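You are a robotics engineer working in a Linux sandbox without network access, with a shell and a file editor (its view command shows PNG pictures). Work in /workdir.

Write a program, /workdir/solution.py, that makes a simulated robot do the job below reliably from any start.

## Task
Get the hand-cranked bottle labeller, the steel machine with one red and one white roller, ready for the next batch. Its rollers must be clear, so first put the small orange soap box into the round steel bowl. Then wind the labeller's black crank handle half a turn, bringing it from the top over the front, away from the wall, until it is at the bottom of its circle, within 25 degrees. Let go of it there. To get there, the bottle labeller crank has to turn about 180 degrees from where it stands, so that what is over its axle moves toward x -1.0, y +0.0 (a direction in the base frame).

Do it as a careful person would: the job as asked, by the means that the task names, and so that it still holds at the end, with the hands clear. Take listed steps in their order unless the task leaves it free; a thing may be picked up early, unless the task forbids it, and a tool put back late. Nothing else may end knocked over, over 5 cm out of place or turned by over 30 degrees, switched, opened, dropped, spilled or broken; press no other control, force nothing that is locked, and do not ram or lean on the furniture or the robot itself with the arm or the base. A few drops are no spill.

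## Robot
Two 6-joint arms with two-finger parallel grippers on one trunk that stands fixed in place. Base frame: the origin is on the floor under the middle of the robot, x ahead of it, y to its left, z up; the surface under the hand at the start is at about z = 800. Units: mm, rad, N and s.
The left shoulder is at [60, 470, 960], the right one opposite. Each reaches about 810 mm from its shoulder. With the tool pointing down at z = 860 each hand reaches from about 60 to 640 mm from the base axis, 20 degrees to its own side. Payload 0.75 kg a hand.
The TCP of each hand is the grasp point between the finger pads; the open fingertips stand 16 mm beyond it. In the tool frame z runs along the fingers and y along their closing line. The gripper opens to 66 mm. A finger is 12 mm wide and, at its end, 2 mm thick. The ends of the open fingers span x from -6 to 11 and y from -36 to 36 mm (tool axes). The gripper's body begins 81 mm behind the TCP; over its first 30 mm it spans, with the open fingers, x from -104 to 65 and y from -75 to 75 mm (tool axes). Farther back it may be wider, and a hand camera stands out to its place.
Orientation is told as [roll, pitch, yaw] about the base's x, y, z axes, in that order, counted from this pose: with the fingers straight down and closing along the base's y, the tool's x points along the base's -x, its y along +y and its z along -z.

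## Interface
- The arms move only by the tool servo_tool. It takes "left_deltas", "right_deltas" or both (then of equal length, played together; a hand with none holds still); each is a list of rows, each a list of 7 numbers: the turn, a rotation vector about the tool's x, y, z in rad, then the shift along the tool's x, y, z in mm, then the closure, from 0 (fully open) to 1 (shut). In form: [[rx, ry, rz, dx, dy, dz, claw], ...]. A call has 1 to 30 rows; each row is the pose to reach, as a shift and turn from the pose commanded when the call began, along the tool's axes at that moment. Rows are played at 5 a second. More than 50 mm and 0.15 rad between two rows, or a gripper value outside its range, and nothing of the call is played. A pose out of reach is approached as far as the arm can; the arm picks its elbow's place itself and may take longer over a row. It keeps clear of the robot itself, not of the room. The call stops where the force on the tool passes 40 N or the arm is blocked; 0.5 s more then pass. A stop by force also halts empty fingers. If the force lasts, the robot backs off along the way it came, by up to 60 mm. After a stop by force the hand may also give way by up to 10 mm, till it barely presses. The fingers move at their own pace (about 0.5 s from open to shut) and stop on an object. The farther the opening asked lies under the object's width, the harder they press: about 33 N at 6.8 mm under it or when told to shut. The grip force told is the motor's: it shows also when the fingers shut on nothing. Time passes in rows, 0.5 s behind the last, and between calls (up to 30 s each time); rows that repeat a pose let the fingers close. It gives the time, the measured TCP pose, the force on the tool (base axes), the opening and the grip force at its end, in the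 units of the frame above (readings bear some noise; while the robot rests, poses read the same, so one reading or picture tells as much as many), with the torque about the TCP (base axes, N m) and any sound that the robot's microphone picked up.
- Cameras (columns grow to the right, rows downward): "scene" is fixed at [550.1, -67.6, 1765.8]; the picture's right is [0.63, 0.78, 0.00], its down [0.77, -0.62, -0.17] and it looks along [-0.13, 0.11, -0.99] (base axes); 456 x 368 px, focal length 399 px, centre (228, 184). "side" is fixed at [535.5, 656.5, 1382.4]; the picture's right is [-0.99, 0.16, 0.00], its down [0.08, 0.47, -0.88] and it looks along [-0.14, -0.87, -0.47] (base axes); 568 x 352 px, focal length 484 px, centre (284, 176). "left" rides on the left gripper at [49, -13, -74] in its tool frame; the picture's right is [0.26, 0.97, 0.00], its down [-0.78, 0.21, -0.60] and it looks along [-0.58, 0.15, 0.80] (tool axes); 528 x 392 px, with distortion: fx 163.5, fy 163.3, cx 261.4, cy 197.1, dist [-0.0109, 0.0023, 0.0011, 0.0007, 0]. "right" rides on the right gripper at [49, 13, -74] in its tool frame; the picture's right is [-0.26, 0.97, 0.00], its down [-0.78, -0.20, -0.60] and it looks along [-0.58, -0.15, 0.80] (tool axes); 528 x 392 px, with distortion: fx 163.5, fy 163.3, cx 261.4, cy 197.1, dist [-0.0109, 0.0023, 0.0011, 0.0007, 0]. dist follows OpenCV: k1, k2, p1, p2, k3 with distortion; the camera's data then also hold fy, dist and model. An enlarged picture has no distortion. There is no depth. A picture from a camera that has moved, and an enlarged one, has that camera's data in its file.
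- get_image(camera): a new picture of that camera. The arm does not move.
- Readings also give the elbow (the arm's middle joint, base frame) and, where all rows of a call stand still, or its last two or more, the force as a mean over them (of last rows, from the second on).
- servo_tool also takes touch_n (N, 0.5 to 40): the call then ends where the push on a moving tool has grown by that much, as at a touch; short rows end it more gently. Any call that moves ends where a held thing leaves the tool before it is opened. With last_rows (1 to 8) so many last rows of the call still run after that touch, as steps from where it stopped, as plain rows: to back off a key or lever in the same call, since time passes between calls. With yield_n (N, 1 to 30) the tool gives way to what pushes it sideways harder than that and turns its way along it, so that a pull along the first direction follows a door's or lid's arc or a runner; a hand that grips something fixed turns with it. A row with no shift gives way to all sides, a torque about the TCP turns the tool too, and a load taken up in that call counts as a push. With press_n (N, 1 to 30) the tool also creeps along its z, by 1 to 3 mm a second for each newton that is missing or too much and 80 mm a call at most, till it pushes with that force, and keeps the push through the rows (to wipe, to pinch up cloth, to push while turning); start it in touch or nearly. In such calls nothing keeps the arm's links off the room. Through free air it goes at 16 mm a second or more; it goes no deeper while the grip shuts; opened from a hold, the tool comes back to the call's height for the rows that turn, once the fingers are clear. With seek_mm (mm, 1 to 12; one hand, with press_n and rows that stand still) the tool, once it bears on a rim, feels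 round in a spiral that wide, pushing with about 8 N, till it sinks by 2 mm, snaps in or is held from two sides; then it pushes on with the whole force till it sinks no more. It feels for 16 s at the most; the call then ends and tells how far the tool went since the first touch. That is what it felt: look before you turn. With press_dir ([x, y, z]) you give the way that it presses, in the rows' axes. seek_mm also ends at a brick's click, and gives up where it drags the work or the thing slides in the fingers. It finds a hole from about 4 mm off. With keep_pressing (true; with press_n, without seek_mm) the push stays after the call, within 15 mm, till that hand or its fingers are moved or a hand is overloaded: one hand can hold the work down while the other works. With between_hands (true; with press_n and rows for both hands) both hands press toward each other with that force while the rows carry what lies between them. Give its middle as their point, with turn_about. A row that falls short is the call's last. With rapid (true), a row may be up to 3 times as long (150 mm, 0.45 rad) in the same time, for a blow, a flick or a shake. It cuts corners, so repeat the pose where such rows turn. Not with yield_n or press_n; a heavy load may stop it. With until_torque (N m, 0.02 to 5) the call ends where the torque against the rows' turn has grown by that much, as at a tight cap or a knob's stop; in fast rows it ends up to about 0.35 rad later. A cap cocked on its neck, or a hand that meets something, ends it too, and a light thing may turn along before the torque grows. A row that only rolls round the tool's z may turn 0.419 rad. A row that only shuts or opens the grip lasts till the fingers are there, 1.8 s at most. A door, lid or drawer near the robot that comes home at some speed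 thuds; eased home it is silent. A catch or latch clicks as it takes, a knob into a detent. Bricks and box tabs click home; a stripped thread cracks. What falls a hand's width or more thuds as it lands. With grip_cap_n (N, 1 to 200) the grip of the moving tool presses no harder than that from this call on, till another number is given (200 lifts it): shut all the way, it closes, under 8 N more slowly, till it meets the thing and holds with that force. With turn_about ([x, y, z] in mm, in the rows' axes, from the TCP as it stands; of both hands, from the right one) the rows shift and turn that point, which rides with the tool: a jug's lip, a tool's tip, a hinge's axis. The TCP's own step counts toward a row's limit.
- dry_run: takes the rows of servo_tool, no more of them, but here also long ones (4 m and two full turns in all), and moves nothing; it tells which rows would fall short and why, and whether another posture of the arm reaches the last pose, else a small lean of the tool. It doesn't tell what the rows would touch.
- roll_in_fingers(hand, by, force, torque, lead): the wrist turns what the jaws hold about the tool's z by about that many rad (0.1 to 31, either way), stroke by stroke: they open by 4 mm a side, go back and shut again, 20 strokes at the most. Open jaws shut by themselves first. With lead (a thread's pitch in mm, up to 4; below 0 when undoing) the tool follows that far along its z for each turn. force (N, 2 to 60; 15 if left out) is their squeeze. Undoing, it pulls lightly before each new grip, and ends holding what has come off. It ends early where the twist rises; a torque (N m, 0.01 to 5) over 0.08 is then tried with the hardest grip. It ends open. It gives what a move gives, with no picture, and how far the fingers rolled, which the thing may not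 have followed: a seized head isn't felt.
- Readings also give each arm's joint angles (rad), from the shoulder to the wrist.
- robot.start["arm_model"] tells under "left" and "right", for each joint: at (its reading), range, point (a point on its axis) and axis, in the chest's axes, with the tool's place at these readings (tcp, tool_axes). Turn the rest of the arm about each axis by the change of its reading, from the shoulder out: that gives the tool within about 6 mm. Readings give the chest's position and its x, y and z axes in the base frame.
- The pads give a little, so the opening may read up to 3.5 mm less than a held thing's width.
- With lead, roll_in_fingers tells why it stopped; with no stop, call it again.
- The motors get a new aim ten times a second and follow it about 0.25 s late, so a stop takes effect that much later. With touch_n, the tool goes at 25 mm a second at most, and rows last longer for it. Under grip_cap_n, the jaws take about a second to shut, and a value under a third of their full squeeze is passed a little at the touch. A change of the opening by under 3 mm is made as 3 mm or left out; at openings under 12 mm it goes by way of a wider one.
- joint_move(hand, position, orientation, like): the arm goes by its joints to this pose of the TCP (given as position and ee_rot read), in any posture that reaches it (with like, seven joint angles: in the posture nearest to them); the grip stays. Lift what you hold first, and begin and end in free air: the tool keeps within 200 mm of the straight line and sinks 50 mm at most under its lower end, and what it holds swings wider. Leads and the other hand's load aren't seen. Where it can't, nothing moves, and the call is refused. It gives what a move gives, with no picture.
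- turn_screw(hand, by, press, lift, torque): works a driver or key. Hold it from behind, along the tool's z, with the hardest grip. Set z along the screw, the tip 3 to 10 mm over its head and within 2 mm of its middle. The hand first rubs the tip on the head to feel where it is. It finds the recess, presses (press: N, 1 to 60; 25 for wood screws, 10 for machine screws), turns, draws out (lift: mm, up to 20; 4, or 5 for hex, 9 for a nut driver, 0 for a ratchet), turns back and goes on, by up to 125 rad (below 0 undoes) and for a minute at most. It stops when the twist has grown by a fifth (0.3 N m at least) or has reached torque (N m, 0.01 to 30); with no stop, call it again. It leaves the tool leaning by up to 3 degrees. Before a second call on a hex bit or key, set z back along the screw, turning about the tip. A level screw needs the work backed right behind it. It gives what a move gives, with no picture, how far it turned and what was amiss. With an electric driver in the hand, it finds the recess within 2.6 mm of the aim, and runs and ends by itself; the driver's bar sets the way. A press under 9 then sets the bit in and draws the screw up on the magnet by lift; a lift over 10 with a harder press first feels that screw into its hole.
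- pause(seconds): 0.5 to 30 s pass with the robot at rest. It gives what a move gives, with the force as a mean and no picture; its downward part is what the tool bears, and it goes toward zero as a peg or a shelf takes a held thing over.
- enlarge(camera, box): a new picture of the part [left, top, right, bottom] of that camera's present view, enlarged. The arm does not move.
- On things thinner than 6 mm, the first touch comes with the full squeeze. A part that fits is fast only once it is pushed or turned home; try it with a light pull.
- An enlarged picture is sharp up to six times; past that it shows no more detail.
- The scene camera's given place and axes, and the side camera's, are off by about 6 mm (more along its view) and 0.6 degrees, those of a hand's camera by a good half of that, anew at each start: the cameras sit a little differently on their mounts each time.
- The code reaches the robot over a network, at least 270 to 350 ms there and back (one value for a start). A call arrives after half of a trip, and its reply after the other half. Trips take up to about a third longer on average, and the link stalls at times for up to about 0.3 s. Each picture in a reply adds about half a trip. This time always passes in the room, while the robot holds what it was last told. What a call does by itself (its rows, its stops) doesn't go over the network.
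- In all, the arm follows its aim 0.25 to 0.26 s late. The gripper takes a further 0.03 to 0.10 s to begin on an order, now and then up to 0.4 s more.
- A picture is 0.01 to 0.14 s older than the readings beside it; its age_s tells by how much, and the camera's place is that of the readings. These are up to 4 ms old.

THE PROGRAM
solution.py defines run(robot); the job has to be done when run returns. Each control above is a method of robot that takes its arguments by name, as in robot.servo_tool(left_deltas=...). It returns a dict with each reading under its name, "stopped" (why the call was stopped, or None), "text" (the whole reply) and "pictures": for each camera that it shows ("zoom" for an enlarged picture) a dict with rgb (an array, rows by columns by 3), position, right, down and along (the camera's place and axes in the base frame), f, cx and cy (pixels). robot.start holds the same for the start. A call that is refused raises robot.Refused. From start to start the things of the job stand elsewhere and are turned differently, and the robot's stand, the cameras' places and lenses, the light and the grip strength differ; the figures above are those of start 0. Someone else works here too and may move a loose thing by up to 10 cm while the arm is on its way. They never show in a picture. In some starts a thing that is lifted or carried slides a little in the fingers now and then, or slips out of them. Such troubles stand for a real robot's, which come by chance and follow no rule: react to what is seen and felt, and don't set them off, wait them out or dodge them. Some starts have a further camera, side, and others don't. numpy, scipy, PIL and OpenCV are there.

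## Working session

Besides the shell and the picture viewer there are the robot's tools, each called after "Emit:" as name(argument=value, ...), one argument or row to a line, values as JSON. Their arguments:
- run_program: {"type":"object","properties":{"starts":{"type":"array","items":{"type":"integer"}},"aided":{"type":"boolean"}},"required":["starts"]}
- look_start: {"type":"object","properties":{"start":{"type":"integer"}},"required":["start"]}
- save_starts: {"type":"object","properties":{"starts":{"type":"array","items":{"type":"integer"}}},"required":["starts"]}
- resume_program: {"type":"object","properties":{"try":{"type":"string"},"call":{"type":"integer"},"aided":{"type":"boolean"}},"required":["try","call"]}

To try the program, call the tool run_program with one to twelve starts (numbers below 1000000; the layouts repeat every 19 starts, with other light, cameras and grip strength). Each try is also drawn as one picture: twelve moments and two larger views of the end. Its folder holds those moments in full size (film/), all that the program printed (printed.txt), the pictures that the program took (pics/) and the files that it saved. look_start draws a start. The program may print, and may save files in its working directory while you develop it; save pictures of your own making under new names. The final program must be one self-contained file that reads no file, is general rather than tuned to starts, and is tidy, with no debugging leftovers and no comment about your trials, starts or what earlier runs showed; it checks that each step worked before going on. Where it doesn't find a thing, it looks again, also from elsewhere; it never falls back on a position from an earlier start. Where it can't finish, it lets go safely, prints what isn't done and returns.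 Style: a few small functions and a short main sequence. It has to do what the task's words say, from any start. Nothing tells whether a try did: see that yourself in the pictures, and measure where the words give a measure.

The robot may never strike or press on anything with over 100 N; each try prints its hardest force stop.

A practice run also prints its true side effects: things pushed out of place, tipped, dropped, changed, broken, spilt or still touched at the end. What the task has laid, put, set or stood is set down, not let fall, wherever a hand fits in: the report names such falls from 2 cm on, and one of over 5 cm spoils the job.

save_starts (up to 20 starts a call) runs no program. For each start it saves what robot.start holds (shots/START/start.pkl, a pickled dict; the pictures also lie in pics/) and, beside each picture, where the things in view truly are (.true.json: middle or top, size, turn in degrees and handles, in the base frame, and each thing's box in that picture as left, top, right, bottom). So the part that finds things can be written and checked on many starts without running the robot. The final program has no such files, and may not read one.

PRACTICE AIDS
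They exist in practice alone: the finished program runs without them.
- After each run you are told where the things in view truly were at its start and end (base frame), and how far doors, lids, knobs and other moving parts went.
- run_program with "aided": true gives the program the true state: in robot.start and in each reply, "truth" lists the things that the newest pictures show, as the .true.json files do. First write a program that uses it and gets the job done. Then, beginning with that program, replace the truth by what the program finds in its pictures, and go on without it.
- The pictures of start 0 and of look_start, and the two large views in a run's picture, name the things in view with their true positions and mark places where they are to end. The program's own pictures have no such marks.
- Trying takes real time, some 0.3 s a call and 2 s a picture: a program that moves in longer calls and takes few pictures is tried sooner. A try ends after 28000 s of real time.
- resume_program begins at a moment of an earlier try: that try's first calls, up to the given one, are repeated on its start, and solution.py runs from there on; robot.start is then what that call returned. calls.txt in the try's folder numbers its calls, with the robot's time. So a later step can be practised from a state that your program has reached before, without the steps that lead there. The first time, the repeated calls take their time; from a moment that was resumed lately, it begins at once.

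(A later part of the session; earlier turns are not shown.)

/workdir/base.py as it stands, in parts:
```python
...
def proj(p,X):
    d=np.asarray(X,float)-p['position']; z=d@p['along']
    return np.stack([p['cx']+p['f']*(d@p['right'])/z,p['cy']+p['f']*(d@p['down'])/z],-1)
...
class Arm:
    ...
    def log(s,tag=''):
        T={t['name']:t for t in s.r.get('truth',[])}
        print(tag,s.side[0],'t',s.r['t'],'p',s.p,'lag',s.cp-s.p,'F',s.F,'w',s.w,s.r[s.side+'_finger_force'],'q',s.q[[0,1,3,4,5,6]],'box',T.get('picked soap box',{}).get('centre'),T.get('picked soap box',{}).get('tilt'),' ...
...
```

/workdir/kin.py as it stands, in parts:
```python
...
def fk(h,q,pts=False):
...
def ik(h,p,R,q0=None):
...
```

View /workdir/v/a.png

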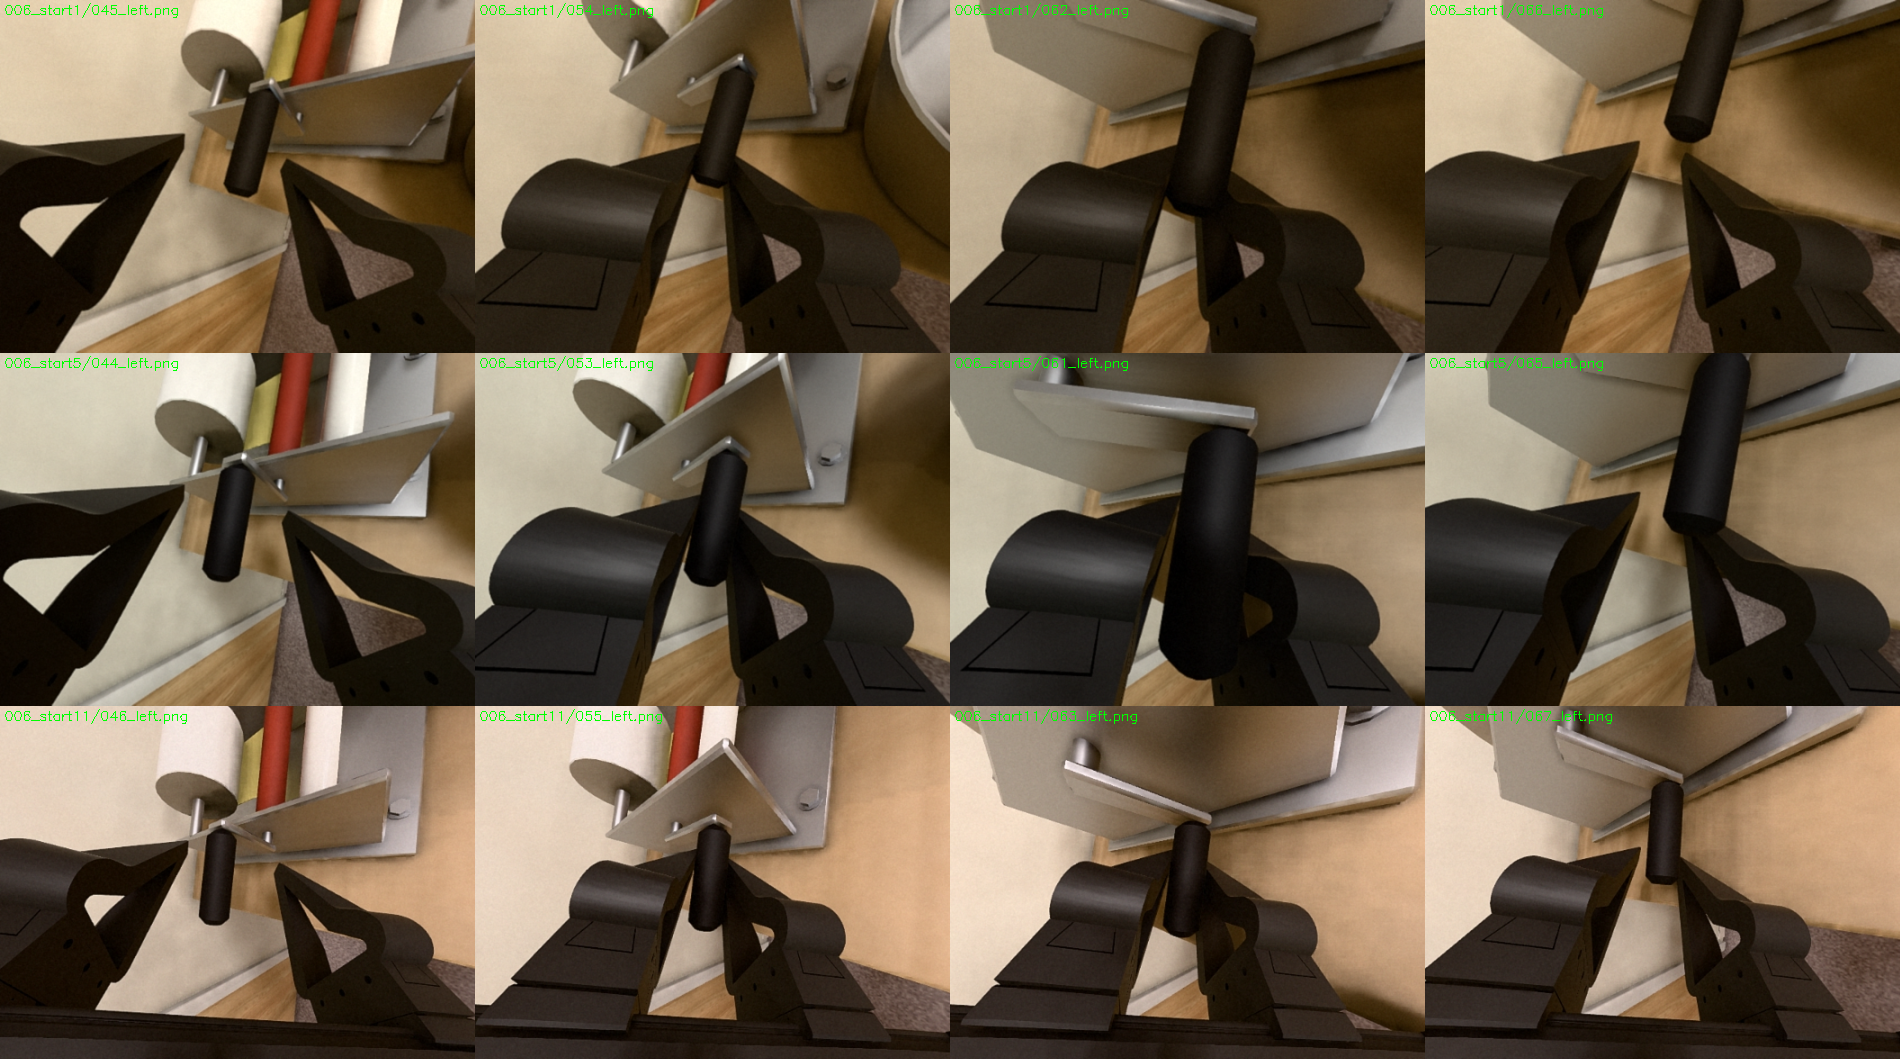

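```bash
cd /workdir; cat > ana.py <<'E'
import pickle,sys,numpy as np
from kin import *
np.set_printoptions(precision=1,suppress=True,linewidth=170)
idx=[0,1,3,4,5,6]
def jac(h,q):
    p,R=fk(h,q);J=[]
    for i in idx:
        d=np.array(q,float);d[i]+=1e-5;pp,RR=fk(h,d)
        J.append(np.r_[(pp-p)/1e-2,Rot.from_matrix(RR@R.T).as_rotvec()/1e-5])
    return np.array(J).T
for run in sys.argv[1:]:
    out,LOG=pickle.load(open(run+'/out.pkl','rb'));prev={}
    for side,cp,cR,r in LOG:
        q=np.array(r[side+'_joint angles'])
        pm=np.array(r[side+'_position']);Rm=Rot.from_euler('xyz',r[side+'_ee_rot']).as_matrix()@np.diag([-1,1,-1.])
        qm,_=ik(side,pm,Rm,q);qc,e=ik(side,cp,cR,q)
        tau=jac(side,q).T@np.r_[r[side+'_force'],r[side+'_wrist_torque']]
        dq=qc-prev.get(side,qc);prev[side]=qc
        print(side[0],'%5.1f'%r['t'],''.join('+' if d>0.002 else '-' if d<-0.002 else '0' for d in dq[idx]),'lag mrad',((qc-qm)[idx]*1000).round().astype(int),'tau',np.array2string(tau,precision=2),'q',np.array2string(q[[1,3,5]],precision=2),'S' if r['stopped'] else '')
E
python3 ana.py runs/006_start1
```

```text
r   3.6 000000 lag mrad [ -5  12 -17 -16 -10  11] tau [-2.96  0.22  4.48  0.71  4.1   0.01] q [0.68 1.09 0.86] 
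r   4.6 -+---+ lag mrad [ -2   8  -6 -24  -9  19] tau [-2.69 -0.34  4.22  0.68  4.15  0.07] q [0.7  1.06 0.85] 
r   7.3 -+-+-- lag mrad [ -6  11 -13  -7  -6   4] tau [-2.99  0.98  5.08  0.61  4.31 -0.05] q [0.82 0.91 0.84] 
r   8.3 -+---+ lag mrad [ -4   4  -2 -20 -12  16] tau [-2.78  0.33  4.44  0.67  4.18  0.08] q [0.84 0.89 0.84] 
r  10.7 -+-++- lag mrad [-4  4 -6 -7 -3  5] tau [-2.7  -0.67  2.55 -0.02  3.34 -0.04] q [0.96 0.71 0.85] 
r  11.8 -+---+ lag mrad [ -2   3   0 -22  -6  21] tau [-3.82  1.18  4.81  0.33  4.92 -0.01] q [0.97 0.7  0.84] 
r  13.8 000000 lag mrad [ -2  -1   4 -19  -6  18] tau [ 1.17 -3.71 -3.5  -0.58 -1.75  0.02] q [0.97 0.69 0.85] 
r  15.9 +-+++- lag mrad [  2 -54  19  -9 -10   8] tau [ 3.61  2.3  -3.53 -0.1  -5.56 -0.06] q [0.93 0.75 0.88] 
r  17.6 0-+--0 lag mrad [  1 -54   8 -19 -15  14] tau [ 1.97  3.87 -0.7   0.47 -2.93  0.08] q [0.89 0.76 0.88] 
r  18.6 0-0--+ lag mrad [ -1 -50  10 -16 -17  12] tau [ 4.    1.53 -4.2  -0.05 -5.44  0.06] q [0.88 0.77 0.87] 
r  19.7 -0+0-0 lag mrad [ -4 -46   4 -10  -9   5] tau [ 4.23  1.73 -3.97  0.03 -5.28  0.08] q [0.88 0.78 0.86] 
r  22.9 +-+++- lag mrad [  1   4  -7   9 -11 -10] tau [-0.36  3.22  7.06 -0.17  5.16 -0.04] q [0.74 0.85 0.98] 
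r  23.9 0+-+-- lag mrad [  3   0   1   6 -25  -8] tau [-0.42  3.57  7.39 -0.15  5.7  -0.02] q [0.75 0.84 0.98] 
r  27.2 0++--+ lag mrad [  0   0  15  -2 -22   1] tau [-0.55 -3.59 -2.84 -0.1  -0.93  0.  ] q [0.78 0.98 0.81] 
r  28.2 00+--0 lag mrad [  0  -3  23  -5 -34   2] tau [-0.24 -4.15 -3.13  0.04 -0.96  0.06] q [0.79 0.99 0.8 ] 
r  30.7 0++0-0 lag mrad [ -2  14  16  -1 -18  -2] tau [-0.11 -6.77 -4.78  0.03 -1.54  0.01] q [0.82 1.04 0.68] 
r  32.3 000000 lag mrad [ -1  15  14  -4 -12   1] tau [ 0.6  -2.45 -4.06  0.03 -2.13 -0.05] q [0.82 1.05 0.68] 
r  34.0 000000 lag mrad [-1 15 11 -3 -5 -1] tau [ 0.06 -2.08 -4.05 -0.06 -2.26 -0.04] q [0.82 1.05 0.67] 
r  36.6 0--0+0 lag mrad [  0 -39  -9  -1  -5  -2] tau [-0.37  5.14  3.23 -0.05  0.63  0.01] q [0.63 1.06 0.92] 
r  40.8 --++++ lag mrad [ -7 -26  16  -1  -6   3] tau [ 0.21 -0.33 -4.87  0.05 -3.44 -0.02] q [-0.07  1.61  1.63] 
l  44.8 000000 lag mrad [ -2   0  -1  29 -24 -25] tau [ 1.83 -0.04  4.02 -0.43  2.72 -0.13] q [0.55 1.27 0.44] 
l  46.2 ++-+-+ lag mrad [  4  -2   0  23 -24 -24] tau [ 1.16 -1.44  2.92 -0.19  2.4  -0.  ] q [0.76 1.08 0.41] 
l  47.4 +00+-- lag mrad [  3  -7   7  34 -23 -37] tau [ 1.87 -2.1   2.25 -0.18  2.26 -0.11] q [0.76 1.07 0.38] 
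l  50.7 ++--++ lag mrad [  3   0 -11  -7  -3  -2] tau [3.07 0.47 3.84 0.13 3.43 0.08] q [1.05 0.63 0.51] 
l  51.7 +0---0 lag mrad [  4  -9   7  -1 -17  -6] tau [ 2.01 -0.11  3.33  0.09  3.15  0.1 ] q [1.06 0.61 0.51] 
l  56.6 000000 lag mrad [  1 -13   9   6 -19  -8] tau [ 2.37 -0.31  2.22  0.06  2.25 -0.04] q [1.06 0.6  0.52] 
l  59.1 +-++-- lag mrad [0 0 0 0 0 0] tau [-1.86 -1.47 -3.15  0.03 -1.72 -0.1 ] q [0.96 0.86 0.38] S
l  61.0 +-++-- lag mrad [  2 -34  14  33  -9 -32] tau [-2.76  4.31 -1.92 -0.2  -2.02 -0.13] q [0.92 0.99 0.32] 
l  63.3 +-++-- lag mrad [  6 -28   9   8  -1  -9] tau [-3.48  2.82 -2.9  -0.05 -2.38 -0.09] q [0.89 1.08 0.26] 
l  65.2 ++++-- lag mrad [  8 -14  11  29   2 -27] tau [-3.5   0.82 -3.48 -0.05 -1.82 -0.19] q [0.89 1.12 0.22] 
l  67.0 0+++-- lag mrad [  7  16   5  36   0 -30] tau [-2.73 -2.56 -1.39 -0.17 -0.51 -0.22] q [0.89 1.14 0.21] 
l  69.3 -+-++- lag mrad [  4  21  -8  31   4 -27] tau [ 0.56 -6.6  -1.56 -0.04  0.37 -0.18] q [0.93 1.11 0.21] 
l  71.7 -+--++ lag mrad [  2  16  -8  38  -4 -28] tau [ 1.03 -5.35 -1.12 -0.02  0.59 -0.15] q [1.01 1.02 0.23] 
l  74.1 -+--++ lag mrad [ -4  11 -18   5   4   6] tau [ 3.25 -3.3   1.08  0.01  1.46 -0.03] q [1.09 0.91 0.25] 
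l  75.9 -+--++ lag mrad [0 0 0 0 0 0] tau [-2.59 -1.22 -1.71 -0.17 -1.04 -0.32] q [1.17 0.77 0.32] S
l  77.7 -+-++- lag mrad [0 0 0 0 0 0] tau [-1.69 -2.24 -1.19 -0.17 -0.56 -0.37] q [1.17 0.76 0.32] S
l  79.4 000000 lag mrad [  2   7   2  -6   9 -14] tau [-1.35 -0.84 -0.81 -0.02 -0.3  -0.04] q [1.16 0.76 0.31] 
l  81.5 --++-- lag mrad [-26  -2  13 -12   1 -22] tau [ 3.31  0.82 -1.77  0.32 -0.03  0.07] q [1.06 0.99 0.29] 
l  84.5 --+-+- lag mrad [ -4 -24   0 -30  10  10] tau [-0.86  6.05  0.24  0.01 -1.5   0.06] q [0.83 1.25 0.3 ] 
l  89.7 +-+-+- lag mrad [  7   1 -13 -17  18 -16] tau [-0.45 -0.27 -4.62 -0.08 -3.55  0.02] q [0.07 1.53 1.54] 
```

```bash
cd /workdir; cat > col.py <<'E'
import pickle,json,numpy as np,cv2
from base import proj
def tr(i):
    T={}
    for c in ('scene','side','left','right'):
        for t in json.load(open(f'shots/{i}/pics/000_{c}.true.json'))['things']: T.setdefault(t['name'],t)
    return T
if __name__=='__main__':
  ims=[]
  for i in range(0,39):
    s=pickle.load(open(f'shots/{i}/start.pkl','rb'));p=s['pictures']['scene'];T=tr(i)
    x0,y0,x1,y1=[t for t in json.load(open(f'shots/{i}/pics/000_scene.true.json'))['things'] if 'soap box' in t['name']][0]['box']
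    L=np.log(cv2.GaussianBlur(p['rgb'].astype(np.float32),(0,0),0.7)+4);u=L[...,0]-L[...,1];v=L[...,1]-L[...,2]
    def at(X,r=2):
        a,b=proj(p,X).astype(int);sl=np.s_[max(b-r,0):b+r+1,max(a-r,0):a+r+1];return '%.2f %.2f %3d'%(np.median(u[sl]),np.median(v[sl]),np.median(p['rgb'][sl][...,0]))
    b=np.array(T['picked soap box']['centre']);w=np.array(T['steel wash bowl']['centre'])
    sl=np.s_[max(y0,0):y1,x0:x1];m=(u[sl]>0.4)&(v[sl]>0.25)&(u[sl]<0.9)
    print(i,'box %.2f %.2f %3d'%(np.median(u[sl][m]),np.median(v[sl][m]),np.median(p['rgb'][sl][...,0][m])),'| wood',at([b[0]-130,b[1]-170,800],5),'| bowl',at([w[0],w[1],809],5),'| red %.2f'%np.percentile(u[sl],98))
E
python3 col.py
```

```text
0 box 0.46 0.40 223 | wood 0.20 0.28 179 | bowl 0.01 -0.02 251 | red 1.16
1 box 0.50 0.54 214 | wood 0.23 0.39 166 | bowl 0.04 0.05 227 | red 1.15
2 box 0.83 0.33 113 | wood 0.07 0.21 174 | bowl -0.10 -0.04 192 | red 1.04
3 box 0.46 0.42 253 | wood 0.21 0.32 229 | bowl 0.03 0.06 255 | red 1.08
4 box 0.50 0.40 248 | wood 0.26 0.34 199 | bowl 0.05 0.04 255 | red 1.18
5 box 0.44 0.41 219 | wood 0.17 0.29 177 | bowl -0.01 -0.00 226 | red 1.14
6 box 0.44 0.35 240 | wood 0.20 0.27 168 | bowl -0.00 -0.00 254 | red 1.03
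7 box 0.51 0.49 207 | wood 0.23 0.33 174 | bowl 0.05 0.04 226 | red 1.21
8 box 0.48 0.40 219 | wood 0.22 0.28 168 | bowl 0.03 -0.01 240 | red 1.20
9 box 0.47 0.44 202 | wood 0.18 0.28 169 | bowl 0.01 0.02 201 | red 1.15
10 box 0.54 0.30 130 | wood 0.13 0.27 166 | bowl -0.07 -0.03 225 | red 0.38
11 box 0.53 0.47 222 | wood 0.14 0.11 109 | bowl 0.13 0.09 138 | red 1.11
12 box 0.44 0.43 208 | wood 0.18 0.32 147 | bowl 0.00 0.01 153 | red 0.46
13 box 0.48 0.43 235 | wood 0.22 0.31 187 | bowl 0.00 0.01 255 | red 1.06
14 box 0.46 0.38 206 | wood 0.18 0.24 182 | bowl 0.01 -0.03 237 | red 1.21
15 box 0.49 0.44 240 | wood 0.23 0.33 177 | bowl 0.05 0.04 217 | red 1.14
16 box 0.44 0.37 236 | wood 0.19 0.28 202 | bowl 0.01 0.01 217 | red 1.03
17 box 0.42 0.36 254 | wood 0.21 0.30 254 | bowl 0.05 0.04 224 | red 0.82
18 box 0.43 0.33 243 | wood 0.21 0.31 221 | bowl 0.02 0.03 255 | red 0.82
19 box 0.46 0.40 229 | wood 0.21 0.30 180 | bowl 0.02 0.00 245 | red 1.10
20 box 0.44 0.32 189 | wood 0.16 0.17 161 | bowl 0.00 -0.05 151 | red 1.27
21 box 0.45 0.37 251 | wood 0.23 0.36 195 | bowl 0.06 0.07 203 | red 0.98
22 box 0.47 0.35 211 | wood 0.21 0.24 171 | bowl 0.03 -0.02 222 | red 1.26
23 box 0.46 0.43 253 | wood 0.24 0.30 226 | bowl -0.00 0.00 255 | red 1.15
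24 box 0.51 0.47 215 | wood 0.25 0.35 161 | bowl 0.05 0.02 232 | red 1.18
25 box 0.53 0.49 226 | wood 0.27 0.36 194 | bowl 0.12 0.11 150 | red 1.11
26 box 0.41 0.30 254 | wood 0.24 0.33 221 | bowl 0.02 0.03 255 | red 0.96
27 box 0.51 0.41 227 | wood 0.27 0.32 171 | bowl 0.08 0.03 231 | red 1.22
28 box 0.42 0.36 233 | wood 0.14 0.22 213 | bowl -0.02 -0.01 176 | red 1.07
29 box 0.47 0.42 232 | wood 0.19 0.27 200 | bowl 0.02 0.00 221 | red 1.13
30 box 0.46 0.53 181 | wood 0.01 0.08  94 | bowl 0.01 0.07 114 | red 1.08
31 box 0.47 0.37 212 | wood 0.21 0.26 155 | bowl 0.08 -0.05  45 | red 1.11
32 box 0.49 0.43 218 | wood 0.23 0.32 177 | bowl 0.05 0.03 222 | red 1.16
33 box 0.52 0.46 230 | wood 0.25 0.33 209 | bowl 0.06 0.05 249 | red 1.05
34 box 0.49 0.42 210 | wood 0.22 0.29 169 | bowl 0.05 0.01 198 | red 1.23
35 box 0.46 0.39 239 | wood 0.21 0.31 217 | bowl 0.00 0.01 255 | red 1.16
36 box 0.51 0.47 240 | wood 0.24 0.33 204 | bowl 0.06 0.04 248 | red 1.10
37 box 0.83 0.30 115 | wood 0.09 0.21 175 | bowl -0.07 -0.03 149 | red 1.08
38 box 0.48 0.40 240 | wood 0.20 0.26 212 | bowl 0.00 0.00 255 | red 1.22
```

```bash
cd /workdir; cat > ev.py <<'E'
import pickle,glob,numpy as np,cv2,sys
def chroma(rgb):
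    L=np.log(cv2.GaussianBlur(rgb.astype(np.float32),(0,0),0.8)+8);return L[...,0]-L[...,1],L[...,1]-L[...,2]
ims=[]
for run in sorted(glob.glob('runs/006_*')):
    out,LOG=pickle.load(open(run+'/out.pkl','rb'));D={o[0]:o for o in out}
    row=[]
    for tag in ('scenez','box_pre','up'):
        rgb=D[tag][5]['rgb'];u,v=chroma(rgb)
        a=cv2.resize(rgb[...,::-1],(300,230));e=np.clip((u-0.5*v)*400,0,255).astype(np.uint8)
        row+=[a,cv2.resize(cv2.applyColorMap(e,cv2.COLORMAP_TURBO),(300,230))]
    ims.append(np.hstack(row))
cv2.imwrite('v/a.png',np.vstack(ims))
E
python3 ev.py
```

```text
(no output)
```

View /workdir/v/a.png

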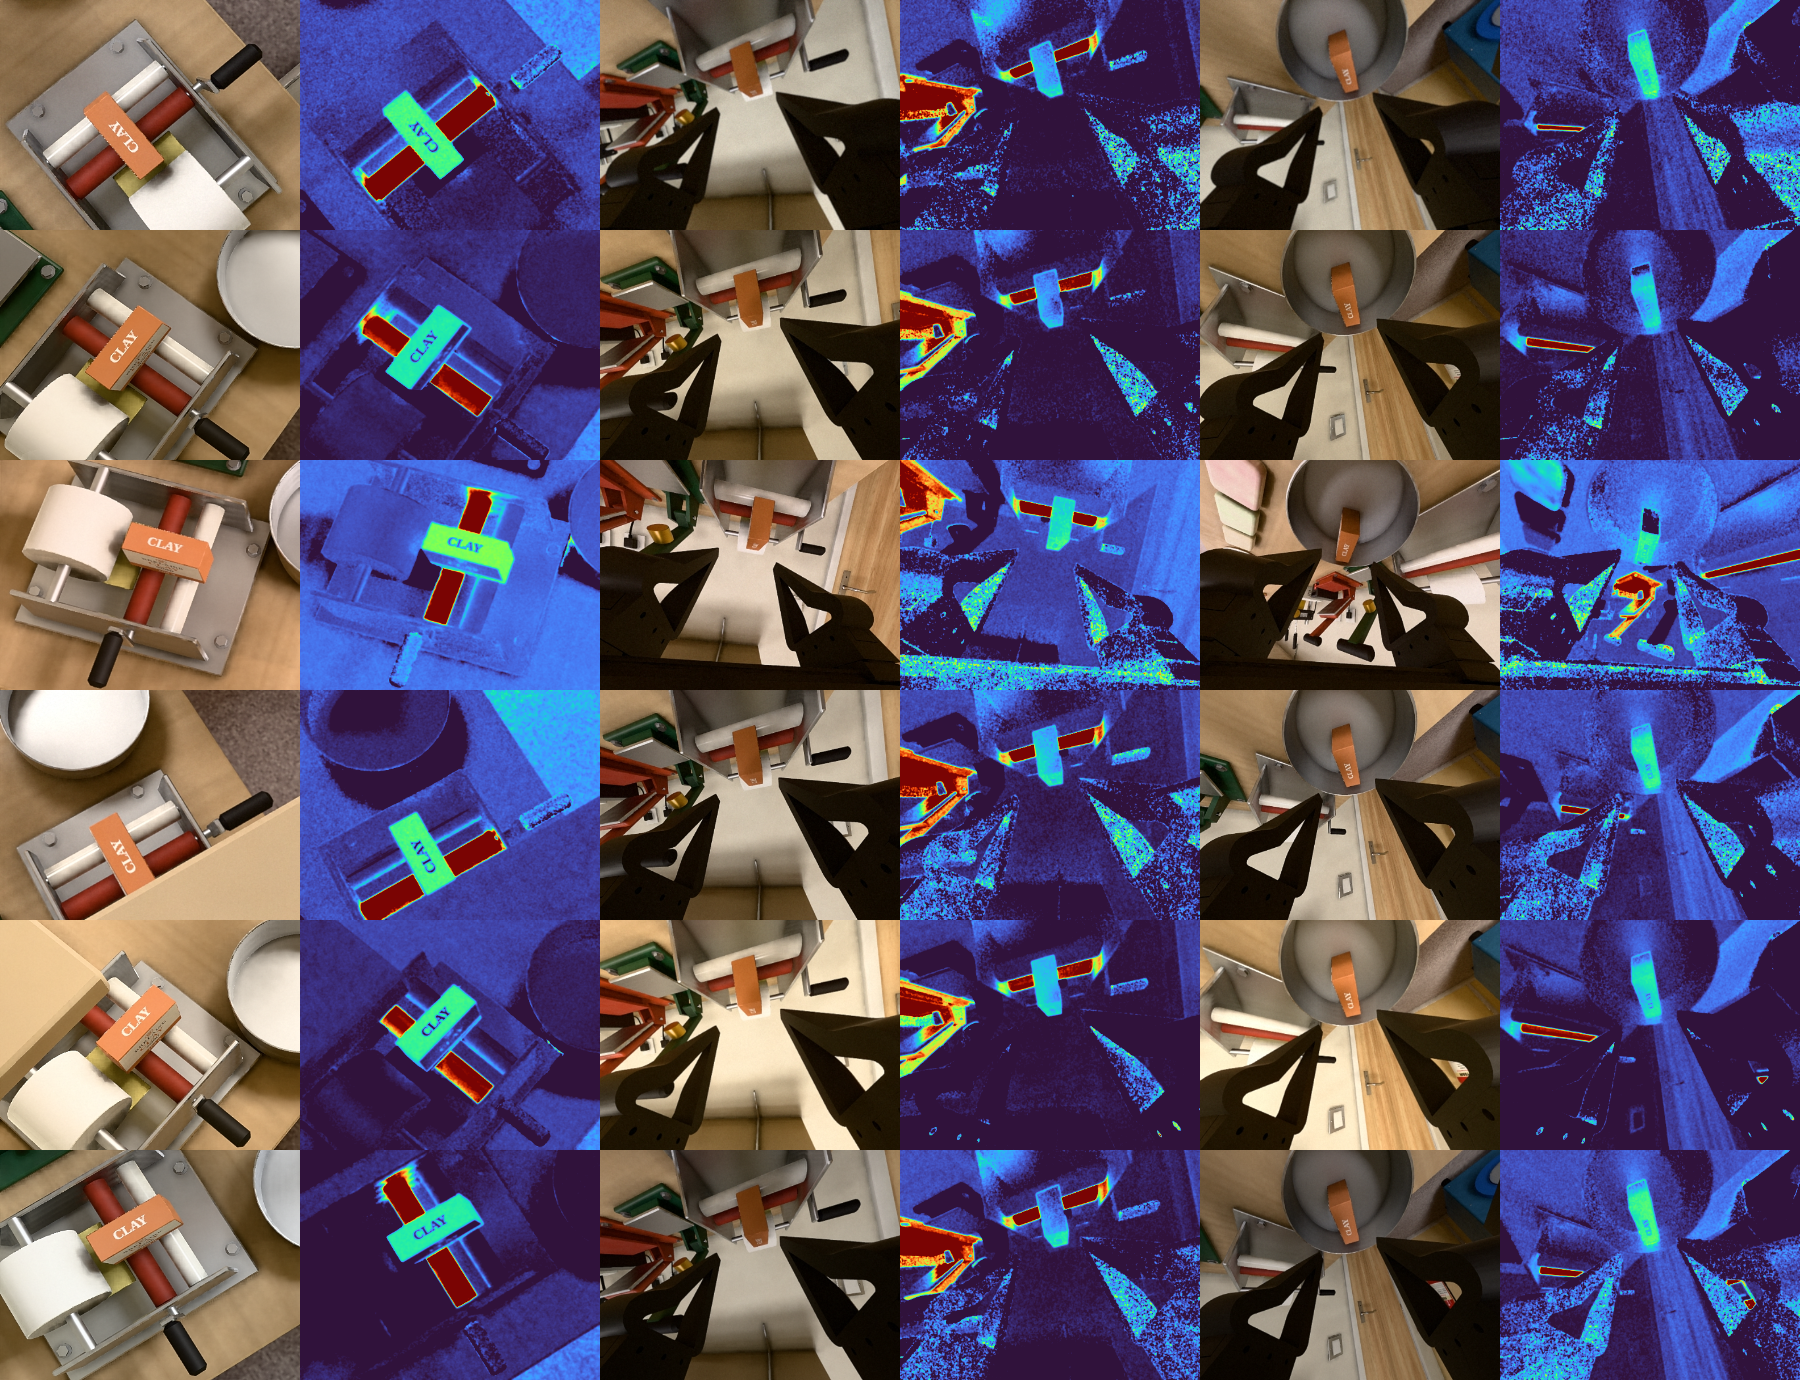

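```bash
cd /workdir; cat > tips.py <<'E'
import pickle,glob,numpy as np,cv2
from base import *
res=[];ims=[]
for run in sorted(glob.glob('runs/006_*')):
    out,LOG=pickle.load(open(run+'/out.pkl','rb'));D={o[0]:o for o in out}
    for tag in ('box_pre','h_pre'):
        _,side,p,R,w,pic,_=D[tag]
        print(run,side,R.T@(pic['position']-p),R.T@pic['along'],pic['f'],pic['cx'],pic['cy'],pic['dist'])
        im=np.clip(pic['rgb'][...,::-1].astype(float)**0.6*9,0,255).astype(np.uint8);k=3
        im=cv2.resize(im,None,fx=k,fy=k,interpolation=cv2.INTER_CUBIC)
        for y in (-33,33):
            for x in (-6,0,6,11):
                u=proj(pic,p+R@[x,y,16]);cv2.circle(im,tuple((u*k).astype(int)),2,(0,255,0) if x==0 else (0,0,255),-1)
        ims.append(im[120*k:230*k,170*k:350*k])
cv2.imwrite('v/a.png',np.vstack([np.hstack(ims[i:i+3]) for i in range(0,12,3)]))
E
python3 tips.py
```

```text
runs/006_start0 right [ 47.04  14.35 -73.43] [-0.58 -0.15  0.8 ] 163.5 261.4 197.1 [-0.01  0.    0.    0.    0.  ]
runs/006_start0 left [ 48.25 -13.13 -73.37] [-0.58  0.15  0.8 ] 163.5 261.4 197.1 [-0.01  0.    0.    0.    0.  ]
runs/006_start1 right [ 46.91  12.43 -73.2 ] [-0.58 -0.15  0.8 ] 163.5 261.4 197.1 [-0.01  0.    0.    0.    0.  ]
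runs/006_start1 left [ 49.39 -12.76 -73.2 ] [-0.58  0.15  0.8 ] 163.5 261.4 197.1 [-0.01  0.    0.    0.    0.  ]
runs/006_start11 left [ 48.21 -12.8  -73.28] [-0.58  0.15  0.8 ] 163.5 261.4 197.1 [-0.01  0.    0.    0.    0.  ]
runs/006_start11 left [ 48.03 -13.36 -72.7 ] [-0.58  0.15  0.8 ] 163.5 261.4 197.1 [-0.01  0.    0.    0.    0.  ]
runs/006_start13 right [ 46.85  11.33 -73.6 ] [-0.58 -0.15  0.8 ] 163.5 261.4 197.1 [-0.01  0.    0.    0.    0.  ]
runs/006_start13 left [ 49.26 -12.34 -74.05] [-0.58  0.15  0.8 ] 163.5 261.4 197.1 [-0.01  0.    0.    0.    0.  ]
runs/006_start3 right [ 48.1   11.42 -74.88] [-0.58 -0.15  0.8 ] 163.5 261.4 197.1 [-0.01  0.    0.    0.    0.  ]
runs/006_start3 left [ 48.96 -12.89 -74.13] [-0.58  0.15  0.8 ] 163.5 261.4 197.1 [-0.01  0.    0.    0.    0.  ]
runs/006_start5 right [ 48.45  13.9  -75.63] [-0.58 -0.15  0.8 ] 163.5 261.4 197.1 [-0.01  0.    0.    0.    0.  ]
runs/006_start5 left [ 47.21 -12.95 -73.9 ] [-0.58  0.15  0.8 ] 163.5 261.4 197.1 [-0.01  0.    0.    0.    0.  ]
```

View /workdir/v/a.png

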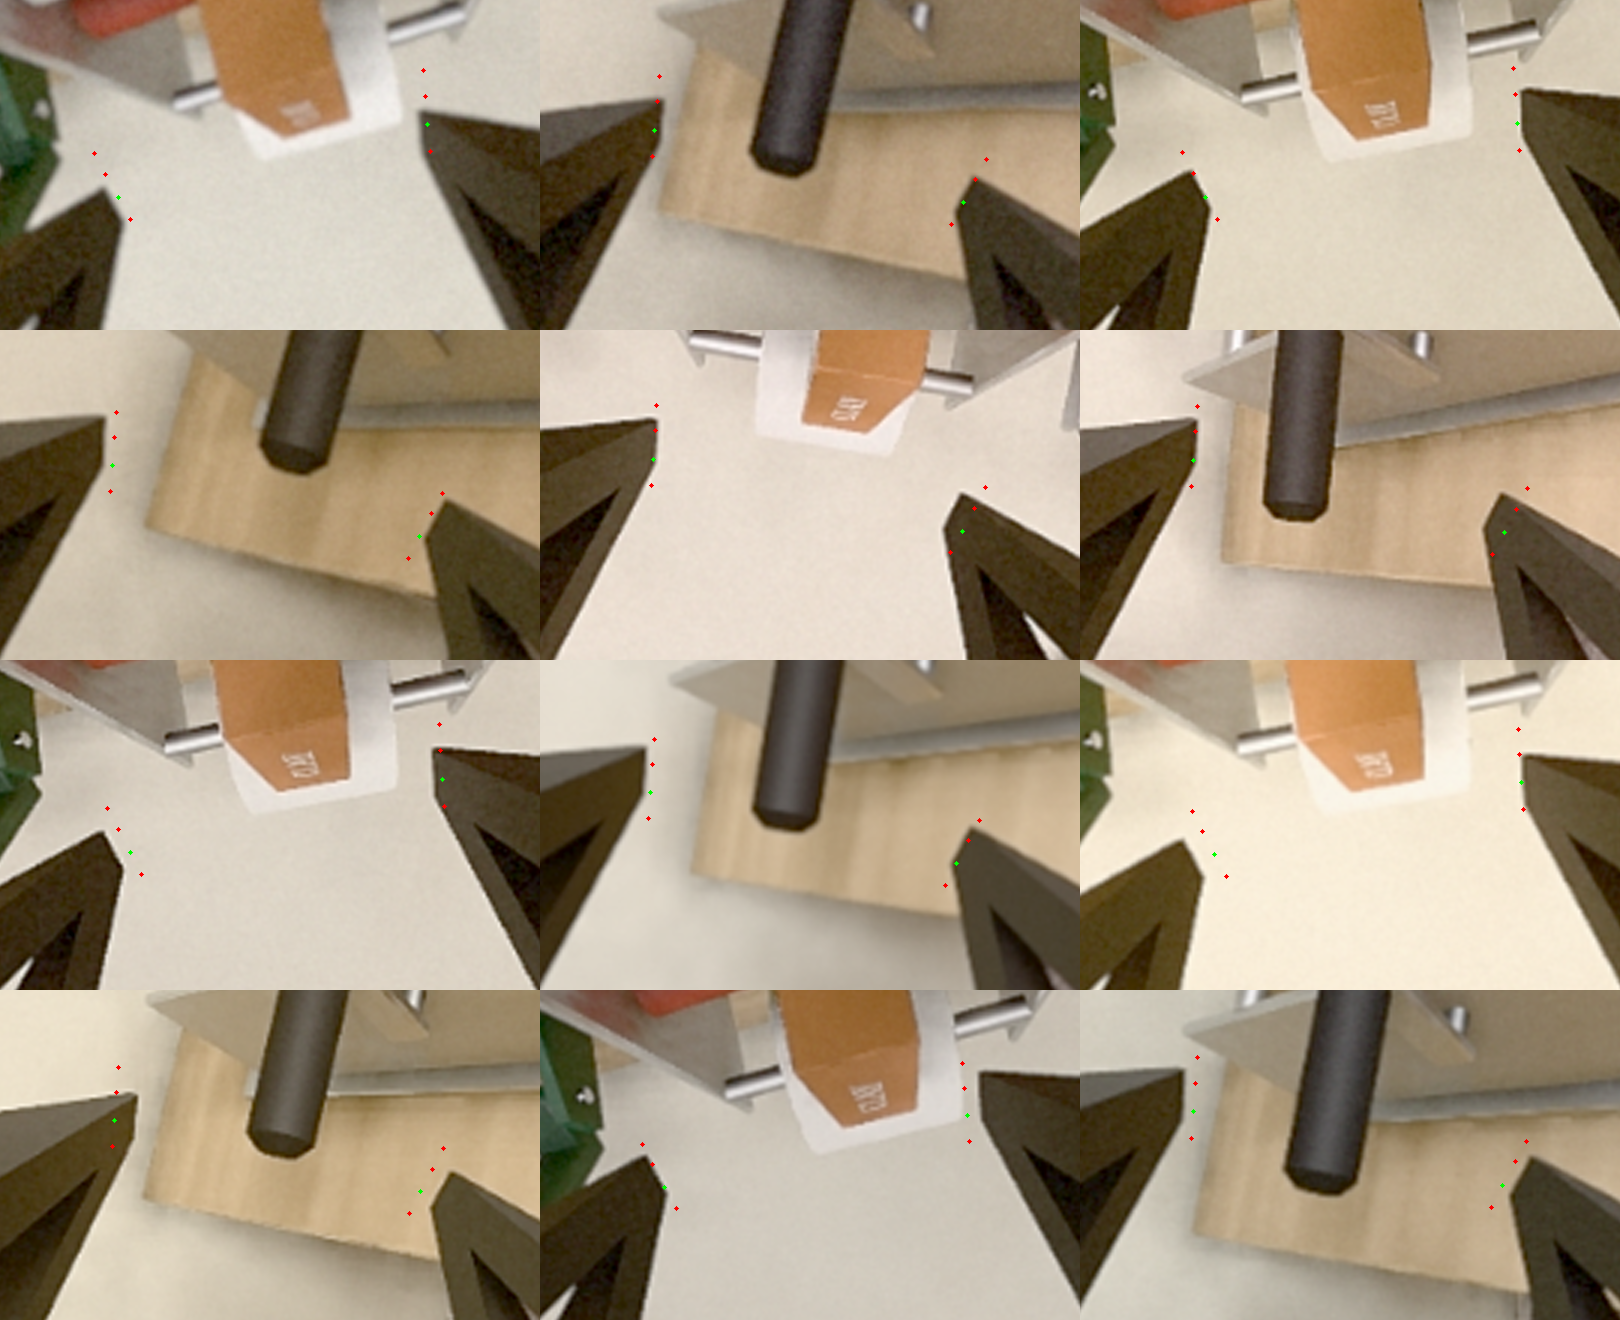

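```bash
cd /workdir && ls && cat base.py && echo ------- && cat solution.py | sed -n '/^def run/,$p' | head -150
```

```text
ana.py
base.py
col.py
ev.py
kin.py
m.py
mont.py
pics
runs
shots
solution.py
start0
summ.py
tips.py
v
import numpy as np, pickle, time, cv2
from scipy.spatial.transform import Rotation as Rot
np.set_printoptions(precision=2,suppress=True,linewidth=170)
DOWN=np.diag([-1.,1.,-1.])
def proj(p,X):
    d=np.asarray(X,float)-p['position']; z=d@p['along']
    return np.stack([p['cx']+p['f']*(d@p['right'])/z,p['cy']+p['f']*(d@p['down'])/z],-1)
def frame(z,y):
    z=np.array(z,float);z/=np.linalg.norm(z);y=np.array(y,float);y-=z*(y@z);y/=np.linalg.norm(y)
    return np.c_[np.cross(y,z),y,z]
LOG=[]
class Arm:
    def __init__(s,robot,side):
        s.robot,s.side,s.claw=robot,side,0.;s.read(robot.start);s.cp,s.cR=s.p.copy(),DOWN.copy()
    def read(s,r):
        s.r=r;s.p=np.array(r[s.side+'_position']);s.R=Rot.from_euler('xyz',r[s.side+'_ee_rot']).as_matrix()@DOWN
        s.w=r[s.side+'_width'];s.F=np.array(r[s.side+'_force']);s.q=np.array(r[s.side+'_joint angles'])
    def log(s,tag=''):
        T={t['name']:t for t in s.r.get('truth',[])}
        print(tag,s.side[0],'t',s.r['t'],'p',s.p,'lag',s.cp-s.p,'F',s.F,'w',s.w,s.r[s.side+'_finger_force'],'q',s.q[[0,1,3,4,5,6]],'box',T.get('picked soap box',{}).get('centre'),T.get('picked soap box',{}).get('tilt'),'crank',T.get('bottle labeller crank',{}).get('now'),s.r['stopped'] or '')
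    def play(s,poses,**kw):
        rows=[list(Rot.from_matrix(s.cR.T@R).as_rotvec())+list(s.cR.T@(p-s.cp))+[s.claw] for p,R in poses]
        s.read(s.robot.servo_tool(**{s.side+'_deltas':[[float(v) for v in r] for r in rows]},**kw))
        s.cp,s.cR=(s.p,s.R) if s.r['stopped'] else poses[-1]
        LOG.append((s.side,s.cp,s.cR,{k:v for k,v in s.r.items() if k!='pictures'}))
        return s.r['stopped']
    def send(s,p,R,step=25,turn=0.1,**kw):
        for _ in range(4):
            w=Rot.from_matrix(s.cR.T@R).as_rotvec()
            n=int(max(1,np.ceil(np.linalg.norm(p-s.cp)/step),np.ceil(np.linalg.norm(w)/turn)))
            st=s.play([(s.cp+(p-s.cp)*k/n,s.cR@Rot.from_rotvec(w*k/n).as_matrix()) for k in range(1,min(n,30)+1)],**kw)
            if st or n<=30: break
        return st
    def go(s,p,R,tol=3,**kw):
        p=np.array(p,float)
        st=s.send(p,R,**kw)
        for _ in range(3):
            if np.linalg.norm(p-s.p)<tol: break
            st=s.send(s.cp+p-s.p,R@s.R.T@s.cR,**kw)
        return st
    def grip(s,claw,n=1,**kw):
        s.claw=claw;return s.play([(s.cp,s.cR)]*n,**kw)
def tilt(t,az=0):
    t,az=np.radians([t,az]);return frame([np.sin(t)*np.cos(az),np.sin(t)*np.sin(az),-np.cos(t)],[-np.sin(az),np.cos(az),0])
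def zoom(robot,cam,X,rad,pic=None):
    p=pic or robot.start['pictures'][cam]
    u=proj(p,X); k=rad*p['f']/np.linalg.norm(X-p['position']);h,w=p['rgb'].shape[:2]
    box=[int(max(0,u[0]-k*w/h)),int(max(0,u[1]-k)),int(min(w,u[0]+k*w/h)),int(min(h,u[1]+k))]
    return robot.enlarge(camera=cam,box=box)['pictures']['zoom']
-------
def run(robot):
    out=[]
    try: main(robot,out)
    finally: pickle.dump((out,LOG),open('out.pkl','wb'))
def main(robot,out):
    T={t['name']:t for t in robot.start['truth']}
    def upd(r):
        T.update({t['name']:t for t in r['truth']})
    box=np.array(T['picked soap box']['centre']);bowl=np.array(T['steel wash bowl']['centre']);H=np.array(T['bottle labeller crank']['handles'][0])
    def keep(tag,a,r,cam):
        upd(r);out.append((tag,a.side,a.p,a.R,a.w,r['pictures'][cam],r['truth']));return r['pictures'][cam]
    def snap(a,tag,X=None):
        p=keep(tag,a,robot.get_image(camera=a.side),a.side);a.log(tag)
        if X is not None: out.append((tag+'z',a.side,a.p,a.R,a.w,zoom(robot,a.side,X,80,p),list(T.values())))
    a=Arm(robot,'right' if box[1]<0 else 'left')
    sh=np.array([60,-470 if box[1]<0 else 470])
    out.append(('scenez',a.side,a.p,a.R,a.w,zoom(robot,'scene',box+[10,30,0],130),list(T.values())))
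    R=tilt(56);g=box+[-24,0,20]
    a.go(g-80*R[:,2],R);snap(a,'box_pre',box)
    keep('scene1',a,robot.get_image(camera='scene'),'scene')
    box=np.array(T['picked soap box']['centre']);g=box+[-24,0,22]
    a.go(g-35*R[:,2],R);snap(a,'box_near')
    a.go(g,R,step=10);a.log('at')
    a.grip(1,grip_cap_n=25);snap(a,'box_shut')
    a.go(g+[-15,0,30],R,step=10);a.log('lift')
    bowl=np.array(T['steel wash bowl']['centre'])
    d=bowl[:2]-sh;az=np.degrees(np.arctan2(d[1],d[0]));d=np.r_[d/np.linalg.norm(d),0]
    R=tilt(33,az);p=np.r_[bowl[:2],0]+d*5
    a.go(p+[0,0,965],R,step=15);snap(a,'over')
    keep('scene2',a,robot.get_image(camera='scene'),'scene')
    bowl=np.array(T['steel wash bowl']['centre']);p=np.r_[bowl[:2],0]+d*5
    a.go(p+[0,0,900],R,step=10);a.log('low')
    a.send(a.cp+[0,0,-40],a.cR,step=5);a.log('down')
    a.grip(0.35);a.log('loose');a.grip(0.1)
    a.send(a.cp+[0,0,130]-30*d,a.cR,step=15);snap(a,'up')
    a.send(np.array([330,sh[1]*0.6,1080]),DOWN)
    if a.side!='left': a=Arm(robot,'left')
    a.claw=0
    A,P=np.radians([45,30]);z=np.array([np.cos(P)*np.cos(A),-np.cos(P)*np.sin(A),-np.sin(P)])
    R=frame(z,-np.cross(z,[0,1,0]))
    g=H+[0,8,0]
    a.send(g-110*z+[0,0,30],R);a.log()
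    a.go(g-60*z,R);snap(a,'h_pre',H)
    a.go(g,R,step=10);snap(a,'h_at')
    a.grip(1,grip_cap_n=8);a.log('shut');upd(a.r)
    def arc(t): t=np.radians(t);return np.array([-53*np.sin(t),0,53*np.cos(t)])
    t0=T['bottle labeller crank']['now'];t0=(t0+180)%360-180
    C=a.p-arc(t0)
    for t1 in range(20,201,20):
        st=a.play([(C+arc(t),R) for t in np.linspace(t0,t1,6)[1:]]);a.log('th%d'%t1);upd(a.r);t0=t1
        if st: t0=T['bottle labeller crank']['now']
        if t1==100: snap(a,'h_mid')
        if 172<T['bottle labeller crank']['now']<300: break
    snap(a,'h_end')
    a.grip(0.55);a.log('open')
    a.send(a.cp+[0,45,3],R,step=8);snap(a,'h_off')
    a.send(a.cp-40*z+[0,0,50],R,step=10);snap(a,'h_back',H-[0,0,106])
    a.send(np.array([400,300,1050]),DOWN)
    out.append(('scenez2',a.side,a.p,a.R,a.w,zoom(robot,'scene',box+[10,30,0],130),list(T.values())))
    keep('scene3',a,robot.get_image(camera='scene'),'scene')
```

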